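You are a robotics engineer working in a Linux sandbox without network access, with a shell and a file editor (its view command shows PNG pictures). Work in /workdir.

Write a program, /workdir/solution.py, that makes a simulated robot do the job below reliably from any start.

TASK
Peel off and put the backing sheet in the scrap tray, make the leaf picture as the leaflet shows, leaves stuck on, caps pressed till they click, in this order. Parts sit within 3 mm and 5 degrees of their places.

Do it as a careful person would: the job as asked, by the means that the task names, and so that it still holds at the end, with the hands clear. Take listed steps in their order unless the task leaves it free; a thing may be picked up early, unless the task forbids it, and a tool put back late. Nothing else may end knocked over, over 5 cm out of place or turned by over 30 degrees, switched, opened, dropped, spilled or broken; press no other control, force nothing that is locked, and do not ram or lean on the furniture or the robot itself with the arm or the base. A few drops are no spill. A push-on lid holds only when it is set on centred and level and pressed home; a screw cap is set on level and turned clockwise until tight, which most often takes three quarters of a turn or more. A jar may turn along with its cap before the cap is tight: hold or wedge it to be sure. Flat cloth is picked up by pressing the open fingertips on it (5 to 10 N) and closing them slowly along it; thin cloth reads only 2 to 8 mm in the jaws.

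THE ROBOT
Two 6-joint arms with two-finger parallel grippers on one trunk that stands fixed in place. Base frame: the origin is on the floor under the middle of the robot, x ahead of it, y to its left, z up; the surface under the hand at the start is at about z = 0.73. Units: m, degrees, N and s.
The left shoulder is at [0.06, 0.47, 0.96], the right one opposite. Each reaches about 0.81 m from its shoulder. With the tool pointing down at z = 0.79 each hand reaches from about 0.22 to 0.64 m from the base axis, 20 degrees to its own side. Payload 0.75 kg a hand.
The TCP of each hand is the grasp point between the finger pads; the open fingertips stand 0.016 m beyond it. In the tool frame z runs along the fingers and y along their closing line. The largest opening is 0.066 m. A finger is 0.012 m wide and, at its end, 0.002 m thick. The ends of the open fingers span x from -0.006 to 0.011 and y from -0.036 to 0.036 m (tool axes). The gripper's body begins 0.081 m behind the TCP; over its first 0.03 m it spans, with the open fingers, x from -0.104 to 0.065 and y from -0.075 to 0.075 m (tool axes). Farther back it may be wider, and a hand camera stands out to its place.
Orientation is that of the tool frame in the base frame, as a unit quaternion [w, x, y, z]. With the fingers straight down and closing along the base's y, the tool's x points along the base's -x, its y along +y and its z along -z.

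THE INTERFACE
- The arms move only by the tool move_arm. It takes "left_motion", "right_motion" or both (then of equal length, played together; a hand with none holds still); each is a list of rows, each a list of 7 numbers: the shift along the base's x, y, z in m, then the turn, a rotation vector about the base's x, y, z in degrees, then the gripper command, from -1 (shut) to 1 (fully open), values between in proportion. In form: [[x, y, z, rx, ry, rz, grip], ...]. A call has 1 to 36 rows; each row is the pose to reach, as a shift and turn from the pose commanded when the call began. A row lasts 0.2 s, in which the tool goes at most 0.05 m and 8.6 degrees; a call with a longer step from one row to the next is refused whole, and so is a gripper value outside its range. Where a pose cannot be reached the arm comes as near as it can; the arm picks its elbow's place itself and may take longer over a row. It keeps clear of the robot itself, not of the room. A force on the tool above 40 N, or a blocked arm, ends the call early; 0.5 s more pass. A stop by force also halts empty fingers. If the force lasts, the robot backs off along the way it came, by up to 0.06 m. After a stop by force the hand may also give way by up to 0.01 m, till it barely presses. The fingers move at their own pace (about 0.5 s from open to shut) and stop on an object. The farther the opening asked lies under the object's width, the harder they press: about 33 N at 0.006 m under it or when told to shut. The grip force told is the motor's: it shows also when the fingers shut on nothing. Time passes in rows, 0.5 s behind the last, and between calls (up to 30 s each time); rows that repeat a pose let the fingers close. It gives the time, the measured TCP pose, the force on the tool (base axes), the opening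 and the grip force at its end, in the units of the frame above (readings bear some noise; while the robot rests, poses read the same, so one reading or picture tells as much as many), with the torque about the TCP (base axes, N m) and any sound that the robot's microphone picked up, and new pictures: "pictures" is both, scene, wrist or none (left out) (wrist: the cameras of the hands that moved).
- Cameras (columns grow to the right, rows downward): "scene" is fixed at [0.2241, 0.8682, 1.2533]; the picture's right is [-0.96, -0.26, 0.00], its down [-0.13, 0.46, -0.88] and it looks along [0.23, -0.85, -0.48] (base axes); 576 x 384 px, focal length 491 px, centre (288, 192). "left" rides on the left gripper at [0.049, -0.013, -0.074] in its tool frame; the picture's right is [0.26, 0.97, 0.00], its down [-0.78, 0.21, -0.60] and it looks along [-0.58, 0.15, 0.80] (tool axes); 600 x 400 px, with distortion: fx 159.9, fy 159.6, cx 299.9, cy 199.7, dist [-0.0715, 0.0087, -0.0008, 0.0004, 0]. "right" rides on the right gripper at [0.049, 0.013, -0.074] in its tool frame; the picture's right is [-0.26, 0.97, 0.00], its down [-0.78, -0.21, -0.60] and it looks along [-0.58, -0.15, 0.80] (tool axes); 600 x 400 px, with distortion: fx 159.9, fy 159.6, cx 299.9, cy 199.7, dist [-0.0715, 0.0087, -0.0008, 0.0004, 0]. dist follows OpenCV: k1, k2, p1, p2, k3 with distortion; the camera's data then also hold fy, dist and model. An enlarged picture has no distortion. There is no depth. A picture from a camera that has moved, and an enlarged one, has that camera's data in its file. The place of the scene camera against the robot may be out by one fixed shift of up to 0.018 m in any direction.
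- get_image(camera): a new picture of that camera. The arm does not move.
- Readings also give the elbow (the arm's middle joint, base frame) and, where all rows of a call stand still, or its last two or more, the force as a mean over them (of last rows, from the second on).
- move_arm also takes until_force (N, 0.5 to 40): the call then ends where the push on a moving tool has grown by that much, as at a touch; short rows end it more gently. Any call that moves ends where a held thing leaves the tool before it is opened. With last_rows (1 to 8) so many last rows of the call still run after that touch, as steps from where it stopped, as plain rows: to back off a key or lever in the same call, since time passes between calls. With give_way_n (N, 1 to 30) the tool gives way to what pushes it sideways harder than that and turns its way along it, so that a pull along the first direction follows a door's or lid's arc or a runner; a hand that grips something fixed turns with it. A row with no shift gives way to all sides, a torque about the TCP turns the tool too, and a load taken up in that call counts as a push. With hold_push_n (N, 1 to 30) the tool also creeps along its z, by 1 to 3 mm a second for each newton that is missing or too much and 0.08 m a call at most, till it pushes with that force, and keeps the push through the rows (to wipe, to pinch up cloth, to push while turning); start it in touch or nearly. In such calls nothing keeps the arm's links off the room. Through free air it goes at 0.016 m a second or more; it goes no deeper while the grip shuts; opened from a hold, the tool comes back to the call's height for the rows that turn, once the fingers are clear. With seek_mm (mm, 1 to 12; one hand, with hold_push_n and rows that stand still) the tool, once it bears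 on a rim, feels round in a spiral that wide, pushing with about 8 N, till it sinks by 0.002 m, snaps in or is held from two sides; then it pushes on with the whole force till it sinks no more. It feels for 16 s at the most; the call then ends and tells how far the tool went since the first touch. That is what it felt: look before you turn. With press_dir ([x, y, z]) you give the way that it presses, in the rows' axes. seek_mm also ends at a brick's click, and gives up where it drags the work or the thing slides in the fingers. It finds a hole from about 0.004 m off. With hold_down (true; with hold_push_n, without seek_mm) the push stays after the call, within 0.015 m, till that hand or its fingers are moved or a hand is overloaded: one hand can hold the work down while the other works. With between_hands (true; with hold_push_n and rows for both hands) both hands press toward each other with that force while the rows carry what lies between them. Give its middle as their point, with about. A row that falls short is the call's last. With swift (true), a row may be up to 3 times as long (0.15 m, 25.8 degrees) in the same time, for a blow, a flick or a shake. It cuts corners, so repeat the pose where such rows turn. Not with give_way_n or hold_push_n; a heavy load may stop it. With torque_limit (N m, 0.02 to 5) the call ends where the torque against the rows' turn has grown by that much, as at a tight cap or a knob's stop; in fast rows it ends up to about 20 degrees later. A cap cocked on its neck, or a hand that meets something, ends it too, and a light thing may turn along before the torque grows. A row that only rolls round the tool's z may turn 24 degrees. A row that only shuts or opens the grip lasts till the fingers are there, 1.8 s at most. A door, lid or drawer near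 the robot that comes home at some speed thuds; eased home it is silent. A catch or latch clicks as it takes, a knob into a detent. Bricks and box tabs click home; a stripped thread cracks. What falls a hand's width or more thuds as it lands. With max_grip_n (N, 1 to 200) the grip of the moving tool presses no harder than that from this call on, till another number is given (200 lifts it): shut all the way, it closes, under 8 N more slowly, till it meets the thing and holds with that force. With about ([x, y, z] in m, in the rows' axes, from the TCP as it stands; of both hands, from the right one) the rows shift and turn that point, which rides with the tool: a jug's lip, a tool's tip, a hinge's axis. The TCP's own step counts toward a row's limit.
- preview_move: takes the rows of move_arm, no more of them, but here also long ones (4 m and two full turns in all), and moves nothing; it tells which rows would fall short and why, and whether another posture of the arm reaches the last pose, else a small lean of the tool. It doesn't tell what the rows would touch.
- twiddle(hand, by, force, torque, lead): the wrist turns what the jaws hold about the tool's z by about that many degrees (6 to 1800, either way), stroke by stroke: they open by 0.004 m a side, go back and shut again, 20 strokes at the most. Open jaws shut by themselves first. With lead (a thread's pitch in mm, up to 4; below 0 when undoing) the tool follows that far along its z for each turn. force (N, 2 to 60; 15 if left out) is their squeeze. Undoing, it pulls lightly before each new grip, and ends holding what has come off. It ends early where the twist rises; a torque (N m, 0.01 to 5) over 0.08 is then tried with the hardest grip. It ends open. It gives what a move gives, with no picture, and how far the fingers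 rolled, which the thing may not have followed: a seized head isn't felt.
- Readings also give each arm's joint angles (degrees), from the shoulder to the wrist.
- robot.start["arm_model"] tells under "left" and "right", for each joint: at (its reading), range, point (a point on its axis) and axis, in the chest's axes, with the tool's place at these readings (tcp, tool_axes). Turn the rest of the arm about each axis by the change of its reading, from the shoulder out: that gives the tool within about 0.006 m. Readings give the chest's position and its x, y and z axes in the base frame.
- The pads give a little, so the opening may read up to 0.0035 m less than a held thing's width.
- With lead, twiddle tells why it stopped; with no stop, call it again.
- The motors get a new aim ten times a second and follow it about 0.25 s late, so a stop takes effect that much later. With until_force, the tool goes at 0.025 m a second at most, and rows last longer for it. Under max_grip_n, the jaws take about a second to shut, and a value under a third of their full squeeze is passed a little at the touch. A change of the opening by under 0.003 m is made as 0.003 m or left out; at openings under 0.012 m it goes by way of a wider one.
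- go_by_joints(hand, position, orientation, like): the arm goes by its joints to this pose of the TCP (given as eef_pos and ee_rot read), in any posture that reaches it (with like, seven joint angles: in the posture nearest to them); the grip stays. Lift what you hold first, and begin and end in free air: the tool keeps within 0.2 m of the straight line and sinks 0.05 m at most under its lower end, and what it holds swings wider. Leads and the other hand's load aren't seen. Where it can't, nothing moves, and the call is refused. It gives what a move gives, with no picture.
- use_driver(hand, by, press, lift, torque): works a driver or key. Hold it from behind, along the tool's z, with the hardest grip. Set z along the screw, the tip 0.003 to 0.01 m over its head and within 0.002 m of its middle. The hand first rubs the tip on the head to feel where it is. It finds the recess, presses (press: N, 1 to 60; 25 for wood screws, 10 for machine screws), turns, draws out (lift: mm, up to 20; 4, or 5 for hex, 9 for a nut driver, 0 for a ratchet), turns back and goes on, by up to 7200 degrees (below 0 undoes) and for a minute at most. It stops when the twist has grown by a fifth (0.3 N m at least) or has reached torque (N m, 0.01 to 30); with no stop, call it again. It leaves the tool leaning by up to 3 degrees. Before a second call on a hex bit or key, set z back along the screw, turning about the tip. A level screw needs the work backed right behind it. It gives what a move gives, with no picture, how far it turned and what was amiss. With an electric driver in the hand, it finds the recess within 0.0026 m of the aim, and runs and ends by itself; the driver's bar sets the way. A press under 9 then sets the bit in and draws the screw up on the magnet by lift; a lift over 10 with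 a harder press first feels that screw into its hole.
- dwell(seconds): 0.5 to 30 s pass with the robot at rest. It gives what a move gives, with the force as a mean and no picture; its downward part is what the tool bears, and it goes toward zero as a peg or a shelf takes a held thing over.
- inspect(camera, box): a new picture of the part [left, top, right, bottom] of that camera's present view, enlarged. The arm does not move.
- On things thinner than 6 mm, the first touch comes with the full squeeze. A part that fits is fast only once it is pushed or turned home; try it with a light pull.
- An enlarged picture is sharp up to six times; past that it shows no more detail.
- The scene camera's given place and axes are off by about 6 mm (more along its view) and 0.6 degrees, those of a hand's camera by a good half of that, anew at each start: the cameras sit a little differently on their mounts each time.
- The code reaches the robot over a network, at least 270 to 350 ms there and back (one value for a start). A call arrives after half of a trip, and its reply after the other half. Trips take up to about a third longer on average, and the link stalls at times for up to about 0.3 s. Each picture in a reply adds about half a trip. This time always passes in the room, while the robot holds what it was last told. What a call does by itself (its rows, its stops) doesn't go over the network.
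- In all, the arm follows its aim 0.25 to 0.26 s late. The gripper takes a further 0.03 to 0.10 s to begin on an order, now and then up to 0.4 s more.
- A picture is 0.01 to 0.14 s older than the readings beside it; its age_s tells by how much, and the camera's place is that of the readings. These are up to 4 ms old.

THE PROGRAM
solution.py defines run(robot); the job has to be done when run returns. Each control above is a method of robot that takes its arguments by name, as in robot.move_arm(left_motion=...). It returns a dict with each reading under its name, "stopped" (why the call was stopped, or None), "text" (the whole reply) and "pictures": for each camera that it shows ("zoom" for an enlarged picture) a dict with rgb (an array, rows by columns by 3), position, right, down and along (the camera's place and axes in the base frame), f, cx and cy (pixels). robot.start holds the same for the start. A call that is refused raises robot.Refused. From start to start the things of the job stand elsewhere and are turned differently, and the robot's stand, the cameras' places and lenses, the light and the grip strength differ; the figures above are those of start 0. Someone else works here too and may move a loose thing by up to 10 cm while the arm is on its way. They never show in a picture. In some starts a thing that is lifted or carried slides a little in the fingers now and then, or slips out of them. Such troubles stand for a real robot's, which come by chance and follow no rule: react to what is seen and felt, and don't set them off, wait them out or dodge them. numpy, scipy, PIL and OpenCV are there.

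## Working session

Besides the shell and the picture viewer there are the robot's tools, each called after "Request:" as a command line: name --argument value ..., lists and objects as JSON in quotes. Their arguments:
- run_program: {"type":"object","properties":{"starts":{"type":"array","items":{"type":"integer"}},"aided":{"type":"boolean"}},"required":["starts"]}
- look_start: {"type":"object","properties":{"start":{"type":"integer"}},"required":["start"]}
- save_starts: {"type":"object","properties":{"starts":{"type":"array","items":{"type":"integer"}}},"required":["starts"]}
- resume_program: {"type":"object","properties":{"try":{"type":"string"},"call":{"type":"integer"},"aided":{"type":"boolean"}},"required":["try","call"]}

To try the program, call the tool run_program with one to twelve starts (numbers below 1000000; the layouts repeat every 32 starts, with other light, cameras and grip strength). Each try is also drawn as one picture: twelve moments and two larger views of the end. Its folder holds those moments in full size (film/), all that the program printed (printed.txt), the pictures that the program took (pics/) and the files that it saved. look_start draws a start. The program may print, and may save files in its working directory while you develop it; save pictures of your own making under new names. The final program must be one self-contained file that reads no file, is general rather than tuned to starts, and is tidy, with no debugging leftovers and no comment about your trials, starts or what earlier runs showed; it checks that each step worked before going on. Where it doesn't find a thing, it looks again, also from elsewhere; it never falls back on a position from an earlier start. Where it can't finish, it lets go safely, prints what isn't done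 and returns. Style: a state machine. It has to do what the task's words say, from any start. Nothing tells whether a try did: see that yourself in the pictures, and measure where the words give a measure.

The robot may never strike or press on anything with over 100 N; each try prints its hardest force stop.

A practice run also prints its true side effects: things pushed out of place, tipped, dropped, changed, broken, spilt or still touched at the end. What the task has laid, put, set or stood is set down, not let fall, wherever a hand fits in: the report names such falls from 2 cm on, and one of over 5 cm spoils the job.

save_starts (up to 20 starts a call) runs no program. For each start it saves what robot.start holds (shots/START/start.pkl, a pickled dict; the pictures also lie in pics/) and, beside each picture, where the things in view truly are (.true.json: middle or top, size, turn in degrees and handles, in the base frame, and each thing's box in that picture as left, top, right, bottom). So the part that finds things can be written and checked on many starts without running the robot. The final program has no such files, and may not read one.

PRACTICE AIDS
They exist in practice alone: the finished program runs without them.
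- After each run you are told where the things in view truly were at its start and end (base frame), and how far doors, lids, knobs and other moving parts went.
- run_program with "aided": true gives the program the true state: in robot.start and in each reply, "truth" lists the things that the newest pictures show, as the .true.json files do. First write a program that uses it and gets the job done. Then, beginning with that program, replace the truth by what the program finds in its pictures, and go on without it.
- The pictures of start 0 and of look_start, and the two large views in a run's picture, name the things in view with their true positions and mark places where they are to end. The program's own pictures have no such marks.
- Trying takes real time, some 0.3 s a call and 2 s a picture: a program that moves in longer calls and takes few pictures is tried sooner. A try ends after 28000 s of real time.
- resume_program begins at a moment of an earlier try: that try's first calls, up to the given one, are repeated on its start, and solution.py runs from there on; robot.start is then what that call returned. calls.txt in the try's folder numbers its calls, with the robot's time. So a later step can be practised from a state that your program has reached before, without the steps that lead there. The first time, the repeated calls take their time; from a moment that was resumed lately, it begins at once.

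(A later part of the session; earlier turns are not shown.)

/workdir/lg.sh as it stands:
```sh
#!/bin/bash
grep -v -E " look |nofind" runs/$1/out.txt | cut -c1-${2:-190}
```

```bash
cd /workdir && cat dbg.py vv.py; ls runs | tail -20; ./lg.sh 039_start25 200 | head -80
```

```text
# ======== dev helpers
import pickle, time, traceback, builtins
np.set_printoptions(precision=1, suppress=True, linewidth=220)
G = dict(job=None, n=0, calls=0, truth={})
def pr(*a): builtins.print(*a, file=open('out.txt', 'a'))
def print(*a): builtins.print(*a); pr('!!', *a)
def tw(x): return np.r_[x[:3] * 1e3, x[3:] / DEG]
def things(r):
    T = r.get('truth') or []; return T.get('things', T) if isinstance(T, dict) else T
_call0 = Link.call
def _call1(self, control, **a):
    r = _call0(self, control, **a); G['calls'] += 1; G['t'] = r.get('time_s', G.get('t'))
    extra = [l[:200] for l in r['text'].split('\n') if l.startswith(('heard', 'stopped')) or 'out of reach' in l]
    if extra: pr('   REPLY', G['calls'], G['t'], extra)
    if things(r): G['truth'] = things(r)
    return r
Link.call = _call1
def keep(view, bodies):
    G['n'] += 1
    d = dict(rgb=cv2.imencode('.jpg', view.colour[..., :3].astype(np.uint8), [1, 97, cv2.IMWRITE_JPEG_SAMPLING_FACTOR, cv2.IMWRITE_JPEG_SAMPLING_FACTOR_444])[1], focal=view.focal, centre=view.centre, dist=view.dist, p=view.pose.p, R=view.pose.R, hidden=cv2.imencode('.png', view.hidden)[1].ravel(),
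             bodies=[(b.name, b.pose.p, b.pose.R, b.base is not None) for b in bodies])
    pickle.dump((G['n'] - 1, d, [b.edges_in(view, bodies).points.astype(np.float32) for b in bodies]), open('views.pkl', 'ab'))
    return G['n'] - 1
_look0 = Scene.look
def _look1(self, hand, *a):
    p0 = hand.pose; views = _look0(self, hand, *a); B = self.known + ([hand.held] if hand.held else [])
    if hand.held: hand.held.pose = hand.pose @ hand.hold
    for v in views: n = keep(v, B)
    pr('      look', n, hand.side[0], tw(hand.pose - p0), ' '.join('%s%.2f/%d' % (b.name[:3], b.match, b.in_sight) for b in B if b.in_sight > 25 or b is hand.held or b.name == 'pin' and b.in_sight), ('H%s' % tw(hand.hold - G['hold'])) if hand.held and 'hold' in G else '')
    return views
Scene.look = _look1
def rel(S, pose): p = S.mat.pose.inverse() @ pose; return '%s y%.0f l%.0f' % ((p.p * 1e3).round(), p.yaw / DEG, p.lean / DEG)
_find0 = Scene.find
def _find1(self, hand, part, *a):
    t0 = time.time(); ok = _find0(self, hand, part, *a)
    pr('    find' if ok else '      nofind', part.name, ('%.2f/%d %s' % (part.match, part.in_sight, rel(self, part.pose))) if ok else '', '%.1fs' % (time.time() - t0))
    return ok
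Scene.find = _find1
_fit0 = fit_edges
def fit_edges(views, bodies, *a, **k):
    r = _fit0(views, bodies, *a, **k)
    if type(bodies[0]) is Body: pr('    calib %.2f' % bodies[0].match, keep(views[0], []))
    return r
def logged(cls, name, fmt=lambda *a: ''):
    f0 = getattr(cls, name)
    def f1(self, *a, **k):
        pr(('' if cls is Job else '  ') + name.upper(), 'c%d' % G['calls'], 't%s' % G.get('t'), fmt(self, *a)); return f0(self, *a, **k)
    setattr(cls, name, f1)
for n in ('survey', 'peel', 'lay_leaf', 'lay_frame', 'press_cap', 'centre_panel', 'check'): logged(Job, n)
def wfmt(w, part, way):
    t = way.start @ way.tool; g = (way.goal or way.start) @ way.tool
    return '%s %s cost %.2f tilt %.0f>%.0f head %.0f>%.0f to %s' % (part.name, way.hand.side, way.cost, tilt_of(t) / DEG, tilt_of(g) / DEG, heading_of(t) / DEG, heading_of(g) / DEG, rel(w.scene, way.goal or way.start))
logged(Worker, 'reach_for', wfmt); logged(Worker, 'back_off')
_slide0 = Worker.drag
def _slide1(self, handle, goal):
    G['dragging'] = goal
    try: _slide0(self, handle, goal)
    finally: G['dragging'] = G['loud'] = None
    pr('  SLID', tw(self.scene.panel.pose - goal), now('foil'))
_open0 = Hand.open_to
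def _open1(self, gap):
    S = G['job'].scene; d = G.get('dragging') and (gap == 0 or self.opening == 0); p0 = self.pose
    if d: pr('      before fingers', gap, 'believed', tw(S.panel.pose - G['dragging']), 'hand', p0.p * 1e3, now('foil'))
    _open0(self, gap)
    if d: G['loud'] = gap == 0; pr('      after fingers', tw(self.pose - p0), self.gap, now('foil'))
Hand.open_to = _open1
Worker.drag = _slide1
_pick0 = Worker.pick
def _pick1(self, part, way):
    _pick0(self, part, way); G['hold'] = self.hand.hold; pr('    picked gap', self.hand.gap, tw(self.hand.hold - way.tool.inverse()))
Worker.pick = _pick1
_sink0 = Worker._sink
def _sink1(self, goal, *a):
    h = self.hand; m0 = -h.miss(goal, h.hold.p); c = G['calls']; ok = _sink0(self, goal, *a); pr('    sink', G['calls'] - c, tw(m0), tw(-h.miss(goal, h.hold.p))); return ok
Worker._sink = _sink1
_press0 = Hand.press
def _press1(self, goal, point, force):
    r = _press0(self, goal, point, force); pr('     press', force, tw(-self.miss(goal, point)), self.reading('contact_force')); return r
Hand.press = _press1
def now(*names):
    if not things(G['robot'].start): return ''
    r = G['job'].worker.link.call('get_image', camera='scene')
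    return ' '.join('%s%s/%.0f/%d' % (t['name'][:4], (np.array(t['centre']) * 1e3), t['yaw'] + 90, t['tilt']) for t in things(r) if 'centre' in t and any(n in t['name'] for n in names))
_mis0 = Job.misplacement
def _mis1(self, part):
    m = _mis0(self, part); place = self.scene.panel.pose @ part.place; pr('    placed', part.name, '%.2f' % m, tw(part.nearest_to(place) - place)[[0, 1, 5]]); return m
Job.misplacement = _mis1
_nudge0 = Hand.nudge
def _nudge1(self, goal, point, weights, trust=0.35):
    j0, s0 = self.joints, self.sag; r = _nudge0(self, goal, point, weights, trust)
    line = '        nudge miss %s want %s got %s sag %s F %s' % (tw(self.miss(goal, point)), np.round((self.aim - s0 - j0) / DEG * 10), np.round((self.joints - j0) / DEG * 10), np.round(self.sag / DEG * 10), self.reading('contact_force'))
    G.setdefault('nudges', []).append(line)
    if G.get('loud'): pr(line)
    return r
Hand.nudge = _nudge1
_settle0 = Hand.settle
def _settle1(self, goal, point=FINGER_TIP, *a, **k):
    G['nudges'] = ['        start %s joints %s' % (tw(self.miss(goal, point)), self.joints / DEG)]
    try: return _settle0(self, goal, point, *a, **k)
    finally:
        if len(G['nudges']) > 12: pr('      SLOW settle\n' + '\n'.join(G['nudges']))
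Hand.settle = _settle1
class Saver(pickle.Pickler):
    def persistent_id(self, o):
        if o is G['robot']: return 'ROBOT'
        if isinstance(o, type) and globals().get(o.__name__) is o and o.__module__ == Job.__module__: return o.__name__
        if isinstance(o, State): return 'State.' + o.name
        if isinstance(o, np.ndarray) and o.size > 200000: return 'NONE'
class Loader(pickle.Unpickler):
    def persistent_load(self, name): return G['robot'] if name == 'ROBOT' else None if name == 'NONE' else eval(name)
def saving(name):
    f0 = getattr(Job, name)
    def f1(self):
        import gzip
        with gzip.open('state_%04d.pkl' % G['calls'], 'wb', 1) as f: Saver(f).dump(self)
        return f0(self)
    setattr(Job, name, f1)
for n in ('peel', 'lay_leaf', 'lay_frame', 'press_cap', 'centre_panel'): saving(n)
def run(robot):
    G['robot'] = robot; t0 = time.time()
    if globals().get('RESUME'):
        import gzip
        job = Loader(gzip.open('/workdir/runs/%s/state_%04d.pkl' % RESUME)).load(); G['calls'] = RESUME[1]
        pr('resumed', job.worker.link.readings['time_s'], robot.start['time_s']); job.worker.link.readings.update(robot.start)
    else: job = Job(robot)
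    G['job'] = job
    try: job.run()
    except Exception: pr(traceback.format_exc())
    pr('END t', G.get('t'), 'calls', G['calls'], 'real %.0f' % (time.time() - t0), 'cpu %.0f' % time.process_time())
import sys
from lab import *
run=sorted(glob.glob('runs/'+sys.argv[1]))[0]; R=records(run)
idx=eval('np.r_[%s]'%sys.argv[2])
sheet([drawn(loadview(R[i]),'h' in sys.argv[3:],'n' not in sys.argv[3:]) for i in idx if i<len(R)],3 if len(idx) not in (2,4) else 2,scale=.75 if len(idx)>6 else 1)
035_start20
035_start23
035_start25
035_start4
036_start11
037_start11
037_start23
037_start3
038_start1
038_start10
038_start12
038_start23
038_start25
038_start4
039_start1
039_start10
039_start12
039_start25
039_start28
039_start4
SURVEY c0 tNone 
    calib 0.98 0
    find scrap tray 0.96/63 [  -1. -244.   19.] y0 l0 0.5s
    find orange leaf 0.62/99 [-170. -135.   13.] y8 l0 2.8s
    find purple leaf 0.75/96 [-170.  -45.   13.] y-20 l0 5.2s
    find cap 0.95/53 [-133. -330.    5.] y-3 l0 1.4s
    find cap 0.85/51 [-207. -344.    5.] y-3 l0 1.5s
    find frame 0.85/117 [  0. 249.   7.] y2 l0 0.2s
    find red leaf 0.71/87 [-169.   46.   13.] y-12 l0 0.7s
    find green leaf 0.69/97 [-169.  136.   13.] y15 l0 1.0s
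    calib 0.96 9
    find cap 0.95/53 [-147.  262.    5.] y-3 l0 2.3s
    find cap 0.94/53 [-201.  233.    5.] y-3 l0 2.1s
PEEL c40 t68.5 
  REACH_FOR c40 t68.5 pin right cost 0.01 tilt 0>0 head 43>43 to [-123. -123.   21.] y40 l0
      before fingers 0 believed [37.6 42.4  0.   0.   0.   0.1] hand [ 484.6 -152.9  765.2] foil[560. -78. 751.]/0/0
      after fingers [ 0.2 -0.2  0.3  0.   0.   0. ] 0.0042 foil[560. -78. 751.]/0/0
      before fingers 0.016 believed [ 0.6  0.   0.   0.   0.  -0.1] hand [ 447.4 -195.6  766.6] foil[ 521. -119.  751.]/0/0
      after fingers [-0.4 -0.6  0.4 -0.2  0.3  0. ] 0.0162 foil[ 520. -119.  751.]/0/0
  SLID [ 0.3 -0.4  0.   0.   0.  -0. ] foil[ 520. -119.  751.]/0/0
  REACH_FOR c64 t105.6 backing sheet right cost 0.05 tilt 0>0 head -42>-42 to [-40. -41.   6.] y0 l0
    picked gap 0.0 [0. 0. 0. 0. 0. 0.]
      SLOW settle
        start [ 0.2  0.1 -3.7 -0.4 -0.  -0.2] joints [14.6 40.8 84.6 -8.4 62.8 58.7]
        nudge miss [ 0.7  0.4 -2.3 -0.2 -0.1 -0.2] want [ 0. 12.  0.  0. -5.  1.] got [ 1.  2.  0. -2. -0.  2.] sag [ -1.  -0. -10.   2.   2.   1.] F [-9.7, -3.5, 6.3]
        nudge miss [ 0.3  0.2 -2.3 -0.2 -0.1 -0.2] want [ 0. 10.  0.  0. -5.  1.] got [-0.  1. -1.  0.  1. -0.] sag [-1.  0. -9.  2.  1.  1.] F [-12.0, -3.9, 9.6]
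        nudge miss [ 0.1  0.1 -2.2 -0.3 -0.1 -0.2] want [ 0. 10.  0. -0. -4.  1.] got [-0. -0.  0.  1. -1. -1.] sag [-1.  1. -9.  1. -0.  2.] F [-10.5, -3.2, 8.5]
        nudge miss [-0.1  0.1 -2.1 -0.3 -0.1 -0.2] want [ 0. 10.  0.  0. -4.  1.] got [-0.  1. -1.  0.  0. -0.] sag [-1.  2. -9.  1. -1.  2.] F [-12.8, -3.2, 10.4]
        nudge miss [-0.5  0.  -2.1 -0.3  0.  -0.1] want [ 0. 10.  0.  0. -3.  1.] got [ 0. -0. -0. -1. -1.  2.] sag [-1.  3. -9.  2. -2.  2.] F [-9.0, -2.8, 10.2]
        nudge miss [-0.8 -0.1 -2.  -0.4  0.1 -0. ] want [ 0. 10.  0.  0.  0.  0.] got [-0.  0. -0.  1. -1. -1.] sag [-1.  4. -9.  1. -1.  2.] F [-3.2, -0.2, 11.9]
        nudge miss [-1.2  0.  -2.  -0.4  0.1 -0. ] want [ 0. 10.  0.  0.  0.  0.] got [-0.  1. -1. -0.  0. -0.] sag [-1.  4. -9.  1. -1.  3.] F [-2.7, -1.4, 12.0]
        nudge miss [-1.6 -0.  -1.9 -0.3  0.2 -0.1] want [ 0. 10.  0.  0.  0.  0.] got [ 0.  0. -0. -1. -1.  1.] sag [-1.  5. -9.  2. -1.  2.] F [-0.2, 0.9, 13.8]
        nudge miss [-1.9 -0.2 -2.1 -0.4  0.3 -0.1] want [ 0. 11.  0.  0.  0.  0.] got [-0. -1.  1.  0. -2. -0.] sag [-1.  6. -9.  2. -1.  2.] F [-3.9, -0.8, 15.4]
        nudge miss [-2.2 -0.3 -2.1 -0.5  0.5 -0.1] want [ 0. 11.  0.  0.  3.  0.] got [-0. -1.  1.  0. -2.  0.] sag [-1.  7. -9.  1.  1.  2.] F [-4.4, -1.3, 13.7]
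        nudge miss [-2.4 -0.3 -2.1 -0.5  0.5 -0.1] want [ 0. 11.  0.  0.  4.  0.] got [-0.  0. -1.  0.  0. -0.] sag [-1.  8. -9.  1.  2.  2.] F [2.6, 0.9, 15.0]
        nudge miss [-2.2 -0.4 -2.1 -0.4  0.4  0. ] want [ 0. 11.  0.  0.  4.  0.] got [ 0.  0. -1. -1.  1.  2.] sag [-1.  9. -9.  2.  3.  2.] F [-5.8, -1.3, 12.9]
    find scrap tray 0.97/127 [  -0. -245.   19.] y-0 l0 0.1s
    find backing sheet 0.46/129 [   5. -229.    3.] y1 l0 0.3s
LAY_LEAF c102 t160.9 
  REACH_FOR c102 t160.9 red leaf right cost 0.37 tilt 30>30 head 13>50 to [ 1.  1. 12.] y25 l0
    find red leaf 0.72/94 [-170.   46.   13.] y-12 l0 0.4s
    picked gap 0.0447 [ 1.6 -0.3 -0.4 -0.4  0.3  0. ]
!! Setback: the panel doesn't show where it was
  BACK_OFF c124 t194.0 
LAY_LEAF c131 t206.9 
    find red leaf 0.73/87 [-170.   46.   13.] y-12 l0 1.2s
  REACH_FOR c134 t210.4 red leaf right cost 0.39 tilt 30>30 head 13>50 to [ 1.  1. 12.] y25 l0
    find red leaf 0.75/91 [-170.   46.   13.] y-12 l0 0.2s
    picked gap 0.0447 [-0.2 -0.9  0.7  0.2 -0.  -0.2]
!! Setback: the panel doesn't show where it was
  BACK_OFF c153 t240.5 
LAY_LEAF c161 t254.5 
    find red leaf 0.73/90 [-171.   46.   13.] y-13 l0 1.2s
  REACH_FOR c164 t257.9 red leaf right cost 0.38 tilt 30>30 head 13>50 to [ 1.  1. 12.] y25 l0
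    find red leaf 0.75/92 [-170.   46.   13.] y-13 l0 0.2s
    picked gap 0.0447 [ 0.4 -0.7  0.6  0.3  0.1 -0.2]
!! Setback: the panel doesn't show where it was
  BACK_OFF c182 t286.7 
LAY_LEAF c190 t300.6 
    find red leaf 0.72/90 [-171.   46.   13.] y-13 l0 1.1s
  REACH_FOR c193 t303.9 red leaf right cost 0.38 tilt 30>30 head 12>50 to [ 1.  1. 12.] y25 l0
    find red leaf 0.73/94 [-170.   46.   13.] y-13 l0 0.3s
    picked gap 0.0447 [-0.3 -1.1  0.4  0.3 -0.7  0.3]
!! Setback: the panel doesn't show where it was
  BACK_OFF c213 t334.9 
SURVEY c221 t348.9 
    find scrap tray 0.97/87 [  -1. -242.   19.] y0 l0 0.4s
    find frame 0.86/181 [  0. 249.   7.] y2 l0 0.4s
    find orange leaf 0.69/100 [-171. -135.   13.] y8 l0 1.5s
    find purple leaf 0.77/95 [-170.  -44.   13.] y-20 l0 3.2s
    find cap 0.54/35 [ -80. -161.   11.] y-89 l90 1.2s
    find cap 0.94/52 [-132. -330.    5.] y-3 l0 2.0s
    find cap 0.88/51 [-207. -344.    5.] y-3 l0 2.2s
    find cap 0.59/23 [ -78. -335.   11.] y175 l90 2.5s
    find red leaf 0.66/87 [-170.   46.   13.] y-13 l0 1.2s
    find green leaf 0.66/99 [-170.  136.   13.] y15 l0 1.3s
PEEL c247 t387.6 
LAY_LEAF c247 t387.6 
  REACH_FOR c247 t387.6 red leaf right cost 0.37 tilt 30>30 head 12>50 to [ 1.  1. 12.] y25 l0
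    find red leaf 0.73/92 [-169.   46.   13.] y-13 l0 0.4s
```

```bash
cd /workdir && for r in 039_start4 039_start10 039_start28; do echo == $r; ./lg.sh $r 170 | grep -A14 "SLOW" | head -48; done
```

```text
== 039_start4
      SLOW settle
        start [-0.7 -2.9  0.6 -0.1 -0.  -0.3] joints [-32.4  50.3  63.8  -4.5  58.7   6.7]
        nudge miss [ 0.8 -0.4  0.9  0.6 -0.5 -0.3] want [  0.   0.   0. -10.  -4.   5.] got [ 0.  1. -0. -9. -1.  3.] sag [-1. -4. -7. 11. -1. -8.] F [-4.8, 2.1, -1.1]
        nudge miss [-0.2  0.3 -0.7  0.7 -0.3 -0.3] want [  0. -10.   0.   0.  -3.   3.] got [ 0. -1. -2. -1. -0.  0.] sag [-1. -4. -7. 12. -2. -7.] F [14.4, -8.6, -5.8]
        nudge miss [-1.1 -1.2 -1.   0.3  0.2 -0. ] want [-3.  0.  0.  8.  0. -1.] got [-1. -2.  4.  7. -4.  0.] sag [-2. -3. -8. 12. -1. -7.] F [3.3, -2.0, -2.1]
        nudge miss [ 0.6  0.3 -0.6  0.6 -0.3  0. ] want [ 0. 10.  0. -6.  0.  2.] got [-0.  1. -2. -6.  3.  2.] sag [-2. -3. -7. 12. -2. -7.] F [-7.6, 4.2, 1.8]
        nudge miss [ 0.8 -0.7 -0.3  0.4 -0.3  0.1] want [ 0.  0.  0.  3. -2.  0.] got [ 0. -0.  1.  2.  1.  0.] sag [-2. -3. -8. 12. -2. -7.] F [-1.4, 0.0, -0.8]
        nudge miss [ 0.6 -0.6 -0.5  0.4 -0.3  0.1] want [ 0.  0.  0.  0. -4. -1.] got [ 0.  0. -1.  0.  1. -0.] sag [-2. -3. -7. 12. -3. -8.] F [-1.3, 0.2, -0.8]
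        nudge miss [ 0.5 -0.5 -0.7  0.4 -0.3  0.1] want [ 0.  0.  0.  0. -3. -1.] got [-0.  0. -1.  0.  1. -0.] sag [-2. -3. -7. 12. -4. -8.] F [-3.8, 2.4, -0.3]
        nudge miss [ 0.1 -0.3 -1.1  0.4 -0.2  0.1] want [-1.  0.  0.  0. -3.  0.] got [-0. -0. -0.  0. -1. -0.] sag [-2. -3. -7. 12. -5. -8.] F [-8.4, 5.7, -0.6]
        nudge miss [-1.8  0.8 -1.1  0.7  0.3  0. ] want [ 0. 10.  0.  0. -3. -1.] got [ 0.  0.  0.  0. -6. -1.] sag [-2. -3. -7. 12. -3. -8.] F [5.7, -3.1, 3.1]
        nudge miss [-1.   0.1 -0.1  0.6  0.2  0.1] want [ 0. 10.  0.  0.  5.  0.] got [-0. -0.  2.  1. -1.  1.] sag [-2. -3. -8. 11. -1. -8.] F [-3.8, 2.5, 1.9]
        nudge miss [ 0.7 -1.3  0.   0.2 -0.3  0. ] want [ 0.  0.  0. -2.  4.  0.] got [ 0.  1. -2. -0.  8. -1.] sag [-2. -3. -7. 11. -3. -8.] F [2.7, -1.2, -0.3]
        nudge miss [-0.4  0.1 -0.9  0.6 -0.1  0. ] want [ 0.  0.  0. -3. -4.  1.] got [ 0. -0. -2. -2. -2.  1.] sag [-2. -3. -7. 11. -4. -8.] F [-9.1, 5.7, -0.8]
    sink 8 [-0.3  0.2 11.   0.4  1.1 -0.2] [ 1.5 -1.1  6.9 -0.1  0.4 -0.2]
      SLOW settle
        start [ 0.9 -0.4  0.8 -0.3 -0.1  0.2] joints [-32.5  50.   64.6  -4.6  57.1   7.2]
        nudge miss [0.8 0.9 0.6 0.  0.  0.3] want [ 0.  0.  0.  0. -4. -1.] got [-0. -0.  1. -2. -3.  1.] sag [-2. -4. -6. 12. -3. -8.] F [5.5, -3.8, -1.5]
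        nudge miss [ 1.4  0.4  0.9 -0.  -0.1  0.3] want [2. 0. 0. 0. 0. 0.] got [ 0. -1.  2. -0.  0.  0.] sag [-2. -3. -6. 12. -3. -8.] F [-6.6, 3.1, -1.9]
        nudge miss [ 0.7 -0.1  0.8 -0.1  0.1 -0.1] want [ 2.  0.  0. -0. -4. -1.] got [ 0. -0.  1.  2. -1. -4.] sag [-2. -3. -6. 11. -3. -7.] F [3.6, -2.5, -1.4]
        nudge miss [ 0.6 -0.1  0.7 -0.1  0.1 -0.1] want [ 0.  0.  0.  2. -3.  0.] got [ 0.  0. -0.  0.  0.  0.] sag [-2. -3. -6. 11. -4. -7.] F [3.2, -1.9, -0.5]
        nudge miss [ 0.4  0.4  0.5  0.1  0.1 -0.1] want [ 0.  0.  0.  0. -3.  1.] got [ 0. -0. -0. -1. -1.  1.] sag [-2. -3. -6. 12. -4. -7.] F [1.0, -0.9, -1.5]
        nudge miss [-1.   1.3  0.2  0.2  0.5 -0.1] want [0. 0. 0. 3. 0. 0.] got [-0.  1. -2.  1. -2. -0.] sag [-2. -3. -6. 12. -3. -7.] F [9.7, -6.1, -1.1]
        nudge miss [-1.  -0.7  0.2 -0.4  0.6 -0. ] want [0. 0. 0. 3. 5. 0.] got [-0. -1.  1.  6.  2. -3.] sag [-1. -3. -6. 10. -3. -6.] F [-3.3, 1.9, -0.7]
        nudge miss [-0.6 -0.3  0.1 -0.2  0.4 -0.1] want [ 0.  0.  0. -5.  2.  0.] got [ 0.  0. -1. -3.  1.  1.] sag [-2. -3. -6. 10. -3. -6.] F [6.6, -3.8, -1.9]
        nudge miss [-0.6 -0.4  0.1 -0.2  0.4 -0.1] want [ 0.  0.  0. -3.  2.  1.] got [ 0. -0.  1. -0. -0.  0.] sag [-2. -3. -6.  9. -2. -6.] F [5.6, -3.5, -1.1]
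        nudge miss [ 0.2  0.9 -0.1  0.1  0.1 -0.2] want [ 0.  0.  0. -3.  0.  0.] got [-0.  0. -1. -4.  1.  1.] sag [-1. -3. -6. 10. -2. -6.] F [-1.6, 0.9, -1.9]
        nudge miss [ 0.2  1.1 -0.2  0.1  0.1 -0.2] want [0. 0. 0. 4. 0. 0.] got [-0.  0. -0.  0.  0. -0.] sag [-1. -3. -5. 11. -3. -6.] F [4.7, -2.5, -2.4]
        nudge miss [ 0.2 -1.1 -0.1 -0.3  0.2  0. ] want [0. 0. 0. 4. 0. 0.] got [ 1. -1.  2.  3.  1.  1.] sag [-2. -3. -6. 11. -3. -6.] F [-5.3, 3.8, -1.8]
    sink 8 [-0.2  0.9 11.   0.4 -0.2  0.1] [ 1.7 -0.5  6.8 -0.1 -0.6  0. ]
--
      SLOW settle
        start [ 0.2  1.9 -1.3  0.2  0.2  0.5] joints [-32.5  48.   68.9  -5.1  51.    6.8]
        nudge miss [-0.3  0.8 -1.  -0.1  0.3  0.6] want [ 0. 10.  0.  7.  0. -5.] got [0. 0. 0. 3. 0. 0.] sag [ -2.  -3.  -7.  12.  -3. -10.] F [2.5, -2.1, 3.3]
        nudge miss [-0.4  0.5 -0.8 -0.2  0.4  0.5] want [ 0.  0.  0.  3.  3. -5.] got [-0. -0.  0.  2. -0. -2.] sag [ -2.  -3.  -7.  12.  -2. -11.] F [6.0, -4.4, -1.7]
        nudge miss [-0.3  0.4 -0.8 -0.2  0.4  0.5] want [ 0.  0.  0.  2.  3. -4.] got [ 0. -0.  1. -0. -0.  0.] sag [ -2.  -2.  -7.  13.  -2. -12.] F [6.4, -3.6, -1.9]
        nudge miss [-0.6  0.3 -0.7 -0.2  0.3  0.1] want [ 0.  0.  0.  2.  2. -4.] got [ 0.  1. -2.  0.  2. -4.] sag [ -2.  -3.  -7.  13.  -2. -12.] F [3.6, -1.5, -2.4]
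        nudge miss [-0.6  0.2 -0.8 -0.2  0.3  0.1] want [ 0.  0.  0.  0.  3. -1.] got [ 0. -0.  0. -0.  0.  0.] sag [ -2.  -3.  -7.  13.  -1. -13.] F [2.4, -2.0, -2.4]
        nudge miss [ 1.3 -1.2 -0.6 -0.5 -0.2 -0.1] want [ 0.  0.  0.  0.  3. -2.] got [-0. -1.  1.  0.  5. -3.] sag [ -2.  -2.  -7.  13.  -2. -12.] F [-8.0, 5.1, -1.3]
        nudge miss [-1.1  0.6 -1.4  0.1  0.4 -0.2] want [ 0.  9.  0. -2. -7.  1.] got [ 0. -0.  0. -1. -8. -0.] sag [ -2.  -2.  -7.  12.  -2. -11.] F [3.6, -2.1, 3.0]
        nudge miss [-1.2  0.2 -0.9 -0.2  0.5 -0.2] want [ 0. 10.  0.  0.  3.  1.] got [-0.  0.  0.  3. -0. -2.] sag [ -1.  -2.  -7.  11.  -1. -10.] F [-0.5, 0.9, 2.2]
        nudge miss [ 0.2 -0.9 -0.4 -0.4  0.1 -0.1] want [ 0.  0.  0. -2.  4.  2.] got [ 0. -0.  1. -2.  4.  2.] sag [ -2.  -2.  -7.  11.  -1. -11.] F [0.9, -0.5, -1.4]
        nudge miss [ 1.  -0.1 -0.5 -0.2 -0.1 -0.1] want [ 0.  0.  0. -3. -3.  1.] got [-0.  0. -0. -3.  1.  1.] sag [ -2.  -2.  -7.  12.  -2. -11.] F [-4.7, 2.7, -0.6]
        nudge miss [ 0.5 -0.3 -0.7 -0.3 -0.  -0.1] want [ 0.  0.  0.  2. -3.  0.] got [ 0.  1. -2.  1.  1. -1.] sag [ -2.  -2.  -7.  12.  -3. -10.] F [0.8, 0.7, -0.2]
        nudge miss [ 0.3 -0.3 -0.8 -0.2  0.  -0.1] want [ 0.  0.  0.  0. -2. -0.] got [ 1. -1.  1. -1. -2.  1.] sag [ -2.  -2.  -7.  12.  -3. -11.] F [-0.6, 0.4, 0.2]
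    sink 6 [ 0.1 -0.1 11.4  0.2 -0.4  0. ] [ 1.  -1.   9.3 -0.  -0.6  0.1]
--
      SLOW settle
== 039_start10
      SLOW settle
        start [-1.8  0.7 -6.1 -4.1 -3.6  4.1] joints [-38.4  56.4  64.8  24.2  18.6 -32.6]
        nudge miss [-0.3 -0.  -1.6 -1.2 -4.2  2.2] want [  4.   0.  20.   0. -30. -34.] got [  2.  -0.  16.  10. -26. -44.] sag [ 2. -3.  3. -1. -5. -3.] F [7.6, -6.7, -3
        nudge miss [ 0.4  0.8 -0.  -0.6 -4.   2.3] want [  0.   0.   9.  15. -12. -19.] got [  0.   1.   5.   3. -11.  -6.] sag [ 2. -3.  3.  4. -5. -7.] F [6.4, -6.6, -2
        nudge miss [ 0.2 -0.5  1.   0.2 -3.9  1.9] want [  2. -10.   9.  12. -11. -14.] got [  1.  -1.   6.  12. -10. -19.] sag [ 2. -3.  3.  3. -5. -5.] F [12.4, -11.1, 
        nudge miss [-1.3 -0.8 -0.1 -0.1 -3.2  2.3] want [ -2.   0.   0.  17.   0. -12.] got [ 0. -0.  1. 16. -4. -8.] sag [ 1. -3.  2.  3. -4. -6.] F [-0.1, 0.4, 0.3]
        nudge miss [-1.3 -0.8 -0.2 -0.1 -3.2  2.3] want [ -3.   0.   0.   9.   3. -12.] got [ 0. -0.  0. -0.  0.  0.] sag [  0.  -3.   2.   6.  -3. -11.] F [0.5, 0.9, -1.
        nudge miss [-1.1 -1.5  0.1  0.1 -3.5  1.6] want [ -3.   0.   0.   9.   3. -12.] got [ -0.  -0.   1.   8.   2. -14.] sag [ -0.  -3.   2.   6.  -3. -10.] F [3.9, -2
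        nudge miss [-1.3 -1.1 -0.2 -0.1 -3.2  1.8] want [-3.  0.  0. 11.  1. -9.] got [-1.  0.  0. 10. -1. -7.] sag [ -1.  -3.   2.   6.  -3. -10.] F [6.1, -5.4, -3.0]
        nudge miss [-0.9  0.3 -0.7 -0.1 -2.9  1.6] want [ -3.   0.   0.   9.   2. -10.] got [ -2.   0.  -0.  21.   0. -23.] sag [-1. -3.  2.  2. -2. -5.] F [4.6, -2.9, -1
        nudge miss [-0.9  0.3 -0.6 -0.1 -2.8  1.7] want [-2.  0.  0.  8.  4. -8.] got [ 0.  0.  0. -0. -1.  2.] sag [-1. -3.  2.  4. -1. -9.] F [3.8, -3.1, -1.6]
        nudge miss [-0.8  0.2 -0.6 -0.1 -2.9  1.7] want [-2.  0.  0.  8.  4. -9.] got [ 0. -0. -1. -7.  2.  6.] sag [ -2.  -3.   2.   9.  -0. -14.] F [4.3, -1.4, -1.6]
        nudge miss [-0.7  0.1 -0.4 -0.2 -2.9  1.6] want [-2.  0.  0.  8.  4. -9.] got [-1.  0. -0.  5.  1. -6.] sag [ -2.  -3.   2.  10.   0. -15.] F [3.7, -2.0, -1.5]
        nudge miss [ 1.1  0.2  0.1 -0.6 -3.   1.1] want [-2.  0.  0.  8.  3. -8.] got [ -4.  -1.   1.  23.   6. -25.] sag [-1. -3.  2.  4. -1. -9.] F [5.4, -4.0, -1.8]
!! Setback: the left hand doesn't get where it should
--
      SLOW settle
        start [-0.2 -0.6 -2.3  0.3  0.3  0.1] joints [-38.3  42.2  90.6  30.6  20.9 -47.4]
        nudge miss [ 0.1  0.5 -1.2  0.6  0.6  0.7] want [ 0. 10.  0.  0. -5.  0.] got [-0.  1.  3.  3. -8.  0.] sag [ 0.  4.  0. -1. -4. -3.] F [-1.7, 1.5, 2.8]
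        nudge miss [ 1.5 -0.9  0.9  0.2  0.1 -0. ] want [ 0. 10. -6. -5.  6.  0.] got [-1.  2. -2.  1.  8. -6.] sag [ 1.  4. -0. -3. -5. -1.] F [-6.4, 5.4, 4.7]
        nudge miss [ 1.1 -0.3  0.5  0.2  0.3  0.5] want [ 2.  0.  0.  4. -6. -1.] got [ 0. -0.  0. -2. -3.  6.] sag [ 1.  4. -0. -1. -5. -3.] F [2.4, -2.5, -1.3]
        nudge miss [ 0.8  0.2  0.1  0.7  0.3 -0. ] want [ 1.  0. -4.  0.  0. -2.] got [ 0. -0.  0.  0. -2. -6.] sag [ 1.  4. -1. -1. -5. -2.] F [1.2, -1.7, -2.0]
        nudge miss [-0.3  0.9 -0.3  0.6  0.7  0.4] want [ 1.  0.  0.  3. -2.  1.] got [-0.  0. -0.  7. -3. -2.] sag [ 1.  4. -1. -3. -4. -1.] F [3.0, -2.9, -1.9]
        nudge miss [ 0.1  0.8 -0.1  0.5  0.6  0.5] want [ 0.  0.  0.  0.  4. -2.] got [-0.  0. -0. -2.  2.  3.] sag [ 1.  4. -1. -2. -3. -2.] F [1.8, -1.2, -1.2]
        nudge miss [ 0.2  0.7 -0.1  0.5  0.6  0.5] want [ 0.  0.  0.  3.  3. -4.] got [ 0. -0.  0.  0. -0. -0.] sag [ 1.  4. -1. -1. -3. -4.] F [2.9, -2.3, -1.4]
        nudge miss [ 0.7 -0.3  0.1  0.4  0.3  0. ] want [ 1.  0.  0.  0.  2. -2.] got [ 0. -0. -0. -2.  3. -2.] sag [ 1.  4. -1. -1. -4. -3.] F [-1.4, 0.9, -0.5]
        nudge miss [ 0.7 -0.5  0.2  0.3  0.2  0.1] want [ 1.  0.  0.  2. -3.  1.] got [ 0.  0. -1. -3.  2.  4.] sag [ 2.  4. -0.  1. -5. -5.] F [-1.3, 0.9, -1.4]
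        nudge miss [-0.4 -1.1 -0.3  0.3  0.7 -0. ] want [ 0.  0.  0.  4. -3. -2.] got [ -0.  -0.   1.  15.  -2. -15.] sag [ 2.  4. -1. -4. -5. -0.] F [3.1, -2.8, -0.8]
        nudge miss [-0.5 -0.8 -0.4  0.4  0.7 -0. ] want [ 0.  0.  0. -7. -3.  5.] got [ 0. -0.  0. -2. -1.  2.] sag [ 2.  4. -1. -5. -5.  1.] F [1.7, -1.1, 0.1]
        nudge miss [-0.5  0.6 -0.6  0.8  0.8  0.3] want [-2.  8.  0. -1. -2.  1.] got [ 0. -0.  1. -4. -6.  5.] sag [ 1.  4. -1. -4. -3. -1.] F [0.1, -1.1, 4.1]
    placed orange leaf 0.30 [-0.3 -0.8 -0.6]
--
      SLOW settle
        start [-0.4  0.4  1.2  0.2 -0.2 -0.1] joints [-24.3  52.2  68.8  -6.   23.2   8.2]
        nudge miss [-0.8 -0.  -1.4 -0.1 -0.1 -0. ] want [  0. -10.   0.   3.   4.   0.] got [-1. -2. -1.  9.  4. -7.] sag [ 1. -4.  0.  7. -2. -7.] F [6.4, -3.8, -6.2]
        nudge miss [ 0.2  0.2 -1.2 -0.  -0.4  0.1] want [ 0. 10.  0. -3.  0.  1.] got [ 0. -0.  0. -7.  2.  7.] sag [ 1. -3.  0.  8. -3. -9.] F [-1.1, -0.7, 3.0]
        nudge miss [ 0.2  0.2 -1.   0.  -0.4  0. ] want [ 0. 10.  0.  2. -3.  0.] got [-0.  0.  0.  1. -0. -2.] sag [ 1. -3.  0.  9. -4. -8.] F [-1.1, 0.5, 2.9]
        nudge miss [-0.2 -1.  -0.7 -0.4 -0.1  0.1] want [0. 9. 0. 3. 0. 0.] got [-0. -0.  1.  9. -1. -5.] sag [ 1. -3. -0.  6. -3. -6.] F [1.2, -0.8, 2.3]
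        nudge miss [-1.  -0.3 -1.3  0.1 -0.2 -0.3] want [ 0.  0.  0. -7.  0.  2.] got [ 0.  0. -1. -3. -1. -3.] sag [ 1. -3.  0.  5. -3. -5.] F [8.1, -3.9, -1.5]
        nudge miss [-0.6  0.5 -1.4  0.3 -0.1 -0.3] want [ 0. 10.  0. -5.  0.  4.] got [-0. -1.  2. -5. -2.  4.] sag [ 1. -2. -0.  5. -2. -5.] F [1.0, -1.5, 3.7]
        nudge miss [-0.5  0.4 -1.1  0.2 -0.2 -0.2] want [ 0. 10.  0.  2.  0.  2.] got [ 0.  1. -1. -1.  1.  2.] sag [ 1. -2.  0.  6. -2. -5.] F [-0.6, 1.4, 2.8]
        nudge miss [ 0.6  0.5 -0.2 -0.  -0.3  0.3] want [0. 0. 0. 3. 3. 1.] got [-0.  0.  1. -1.  2.  6.] sag [ 1. -2. -0.  7. -2. -6.] F [-0.7, -0.5, -0.8]
        nudge miss [ 0.2 -0.7 -0.1 -0.4 -0.1  0.4] want [ 0.  0.  0.  5.  0. -3.] got [ 0. -0.  1.  6. -1. -2.] sag [ 1. -2. -1.  7. -2. -7.] F [4.1, -1.4, -1.4]
        nudge miss [-0.8 -0.3 -0.7 -0.2  0.   0.2] want [ 0.  0.  0. -4. -2. -1.] got [ 0.  1. -1. -0. -2. -2.] sag [ 1. -2. -0.  6. -2. -6.] F [7.3, -3.1, -0.2]
        nudge miss [ 0.3  1.  -0.5  0.2 -0.3  0.2] want [ 0.  0.  0. -4.  3.  0.] got [ -0.  -0.   1. -11.   1.   7.] sag [ 1. -2. -0.  8. -1. -9.] F [0.6, -0.8, -1.3]
        nudge miss [-0.1 -0.5 -0.6 -0.3 -0.2  0.3] want [ 0.  0.  0.  8.  0. -4.] got [ 0. -0. -0.  9.  1. -5.] sag [ 1. -2. -0.  7. -2. -8.] F [2.9, -0.9, -1.2]
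    sink 12 [ 0.   0.4 11.3  0.2  0.1 -0.1] [ 1.  -0.8  1.5 -0.1 -0.6  0.2]
== 039_start28
      SLOW settle
        start [-0.7  1.  -0.4  0.3  0.3 -0.2] joints [-58.3  51.5  63.5  18.7  57.9 -67.7]
        nudge miss [-0.1  1.  -0.1  0.4  0.2 -0.1] want [0. 0. 0. 0. 4. 3.] got [ 0. -1.  3. -2. -2.  1.] sag [  0.   0. -18.  -2.  11.   2.] F [2.4, -4.1, -2.0]
        nudge miss [-0.2  1.  -0.2  0.4  0.2 -0.1] want [0. 0. 0. 0. 4. 2.] got [ 0.  0. -0. -0.  0.  0.] sag [  0.   0. -18.  -2.  11.   2.] F [2.8, -4.8, -1.7]
        nudge miss [-0.2  0.9 -0.2  0.4  0.2 -0.1] want [0. 0. 0. 0. 4. 2.] got [ 0. -0.  0.  0. -0. -0.] sag [  0.   0. -18.  -2.  12.   3.] F [1.8, -4.7, -1.7]
        nudge miss [ 0.9 -1.1 -0.2 -0.3 -0.3 -0.2] want [0. 0. 0. 0. 4. 2.] got [ 0.  1. -4. -2. 10.  3.] sag [  0.  -0. -17.  -1.  10.   2.] F [-5.5, 8.5, -1.0]
        nudge miss [ 0.6 -0.1 -0.5 -0.  -0.1  0.1] want [ 0.  0.  0.  2. -5.  0.] got [-0. -1.  3.  1. -6.  1.] sag [  0.   0. -18.  -1.  10.   2.] F [-1.4, 0.2, -1.0]
        nudge miss [ 0.5  0.  -0.6 -0.1 -0.1  0.2] want [ 0.  0.  0.  2. -2. -2.] got [ 0.  0. -0. -0.  0.  1.] sag [  0.   0. -18.  -1.  10.   1.] F [-1.1, -0.2, -1.1]
        nudge miss [ 0.4  0.1 -0.8 -0.1 -0.1  0.2] want [ 0.  0.  0.  2. -2. -3.] got [ 0.  0. -1. -0.  0.  0.] sag [  0.   0. -18.  -0.  10.   0.] F [-0.8, 1.3, -1.1]
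        nudge miss [-1.  -0.  -0.7  0.1  0.4  0.1] want [ 0.  9.  0.  2.  0. -3.] got [ 0. -0.  2.  5. -4. -4.] sag [  0.   0. -18.  -2.  11.   1.] F [0.2, 1.2, 2.1]
        nudge miss [ 0.1  0.7 -0.1  0.3  0.1  0. ] want [ 1.  0.  0. -6.  0.  3.] got [-0. -0.  1. -3. -2. -0.] sag [  1.   1. -19.  -2.  12.   2.] F [6.1, -9.9, -2.1]
        nudge miss [ 0.  -1.7  0.1 -0.3  0.  -0.1] want [0. 0. 0. 2. 3. 0.] got [ 1.  0. -0.  1.  6.  1.] sag [  0.   0. -19.  -2.  10.   1.] F [-4.0, 7.2, -1.8]
        nudge miss [ 0.6  0.7  0.   0.4 -0.1 -0.1] want [ 0.  0.  0. -3. -5.  0.] got [-0. -0.  0. -4. -6. -0.] sag [  0.   1. -19.  -2.  11.   1.] F [-1.2, -1.3, -1.4]
        nudge miss [ 0.1  0.6 -0.2  0.3  0.  -0. ] want [0. 0. 0. 4. 2. 0.] got [-0.  0. -1.  2.  1.  0.] sag [  0.   0. -18.  -1.  11.   1.] F [3.4, -6.2, -1.9]
    sink 9 [ 0.1 -0.8 19.2 -0.3  0.1  0.1] [ 0.1 -0.1  0.6  0.   0.2  0. ]
--
      SLOW settle
        start [-0.   0.  -2.5 -0.3  0.1 -0.2] joints [34.5 42.1 96.3 43.8 59.8 48.3]
        nudge miss [ 0.5  0.4 -1.1 -0.2 -0.1 -0.1] want [ 0. 10.  0.  2. -4.  0.] got [-0.  2.  0.  0. -0. -0.] sag [ -0.   6. -16.   0.   9.  -2.] F [-6.6, -5.4, 7.5]
        nudge miss [ 0.3  0.2 -1.1 -0.1  0.   0. ] want [ 2.  0.  0. -3. -5.  3.] got [ 0. -1.  0. -0. -1.  1.] sag [ -0.   6. -16.  -0.   8.  -2.] F [-1.9, -2.1, 1.2]
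        nudge miss [ 0.2  0.1 -1.   0.2 -0.1  0.3] want [ 2.  0.  0. -3. -5.  3.] got [ 1.  1. -2. -3.  1.  7.] sag [  0.   6. -16.  -0.   6.  -3.] F [-1.8, -2.5, 3.5]
        nudge miss [ 0.2 -0.  -1.   0.3  0.   0.2] want [ 2.  0.  0. -3. -4.  0.] got [ 1. -1.  1. -1. -1.  0.] sag [  0.   6. -16.  -1.   6.  -4.] F [-2.1, -3.1, 2.5]
        nudge miss [ 0.1 -0.1 -1.   0.6  0.3  0.2] want [ 2.  0.  0. -3. -4.  0.] got [ 2. -1. -0. -4. -2.  4.] sag [  0.   6. -16.  -0.   5.  -5.] F [2.8, 0.4, 3.6]
        nudge miss [-0.1 -0.5 -1.1  0.5  0.5 -0. ] want [-2.  9.  0.  4.  0. -5.] got [ 0. -0. -0. -0. -1. -2.] sag [ -0.   7. -16.   1.   6.  -6.] F [2.7, 0.0, 6.7]
        nudge miss [-0.3 -0.8 -1.1  0.4  0.5  0. ] want [-1.  9.  0.  0.  0.  0.] got [-0.  0. -0.  2. -0. -1.] sag [ -0.   8. -16.   0.   6.  -6.] F [-0.3, -1.5, 7.5]
        nudge miss [-0.3 -0.9 -1.1  0.3  0.5  0.2] want [-1.  9.  0.  0.  0. -1.] got [-0. -0.  1.  1. -1. -1.] sag [ -1.   8. -16.  -0.   6.  -6.] F [-0.9, -2.6, 9.4]
        nudge miss [-0.4 -0.9 -1.1  0.3  0.5  0.2] want [-1.  9.  0. -2.  0. -1.] got [-0.  0. -0. -0.  0.  0.] sag [ -1.   9. -16.  -1.   6.  -6.] F [-1.3, -2.7, 10.6]
        nudge miss [-0.4 -0.9 -1.1  0.3  0.4  0.1] want [-2.  9.  0.  0.  3. -2.] got [-0.  1. -1.  0.  1. -0.] sag [ -1.   9. -16.  -1.   6.  -7.] F [-7.1, -4.9, 11.3]
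        nudge miss [-0.4 -0.9 -1.1  0.2  0.4  0. ] want [ 0.  8.  0. -3.  0.  0.] got [-0.  0. -0. -0.  0. -1.] sag [ -1.  10. -16.  -2.   6.  -6.] F [-7.7, -4.5, 10.6]
        nudge miss [-0.4 -1.  -1.1  0.2  0.4  0. ] want [ 0.  9.  0. -3.  0.  0.] got [ 0.  0. -0.  0.  0.  0.] sag [ -1.  10. -16.  -2.   6.  -6.] F [-5.8, -5.1, 12.0]
    find cap 0.90/14 [-120.  -42.   12.] y-179 l180 1.0s
--
      SLOW settle
        start [-0.8 -1.9 -4.9 -0.3  0.1  0.2] joints [ 57.9  42.9  82.5 -11.   59.8 117.3]
        nudge miss [-1.1 -1.8 -4.6 -0.2  0.5  0.1] want [ 0. 14.  0. -2.  0. -1.] got [ 1.  0.  0. -4. -1.  2.] sag [ -6.   5. -10.  10.   1.  -9.] F [-4.9, -6.7, 11.4]
        nudge miss [-1.2 -1.9 -4.6 -0.2  0.5  0.1] want [ 0. 14.  0.  0.  0.  0.] got [-0.  0. -0.  0.  0. -0.] sag [ -6.   7. -10.  10.   1.  -9.] F [-4.1, -5.0, 13.9]
        nudge miss [-1.4 -1.9 -4.6 -0.   0.5  0.1] want [ 0. 14.  0.  0.  0. -1.] got [ 0.  1. -2. -1.  2.  1.] sag [ -6.   8.  -9.  10.   0. -10.] F [-6.4, -8.9, 16.8]
        nudge miss [-1.6 -2.  -4.4 -0.   0.5  0.1] want [ 0. 14.  0.  0.  0. -1.] got [-0.  1. -1. -0.  0. -0.] sag [ -6.  10.  -9.  10.   0. -10.] F [-3.4, -2.1, 18.8]
        nudge miss [-2.1 -2.2 -4.3  0.1  0.6  0. ] want [ 0. 13.  0.  2.  0. -2.] got [ 0.  1. -1. -1.  0. -0.] sag [ -6.  12.  -8.  11.   0. -10.] F [-1.8, -1.2, 20.3]
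        nudge miss [-2.1 -2.2 -4.2  0.1  0.7  0. ] want [ 0. 13.  0.  3.  4. -1.] got [ 0.  0.  0. -1. -0.  1.] sag [ -6.  13.  -8.  12.   1. -11.] F [-7.0, -8.9, 21.4]
        nudge miss [-2.1 -2.2 -4.2  0.2  0.7  0. ] want [ 0. 13.  0.  3.  4. -1.] got [ 0.  1. -1.  0.  2. -0.] sag [ -6.  15.  -8.  13.   1. -11.] F [-4.6, -7.4, 19.6]
        nudge miss [-2.2 -2.3 -4.2  0.2  0.7  0.2] want [ 0. 13.  0.  3.  4. -1.] got [-0.  0. -1.  0.  0.  1.] sag [ -6.  16.  -8.  14.   2. -12.] F [-0.2, 0.1, 22.2]
        nudge miss [-2.2 -2.3 -4.3  0.7  0.6  0.3] want [ 0. 13.  0.  3.  4. -2.] got [ 1.  3. -6. -1.  7.  1.] sag [ -6.  17.  -6.  15.   1. -13.] F [-6.0, -10.3, 23.0]
        nudge miss [-2.2 -2.5 -4.5  0.4  0.6  0.2] want [  0.   0.  13.   2. -10.  -1.] got [-0. -1.  2.  1. -3. -1.] sag [ -6.  18.  -3.  15.  -2. -13.] F [2.5, 5.7, 20.
        nudge miss [-2.2 -2.4 -4.2 -0.1  0.8  0.1] want [  0.   0.  13.   0. -10.   0.] got [ -0.  -4.   7.  -1. -10.   1.] sag [ -6.  19.  -2.  16.  -1. -13.] F [3.2, 6.
        nudge miss [-2.1 -2.2 -4.3 -0.1  0.8  0.1] want [ 0. 13.  0.  3.  4. -2.] got [-0. -0.  1. -0. -0.  0.] sag [ -6.  21.  -2.  16.  -0. -14.] F [-5.5, -7.1, 23.9]
!! Setback: the right hand doesn't get where it should
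--
```

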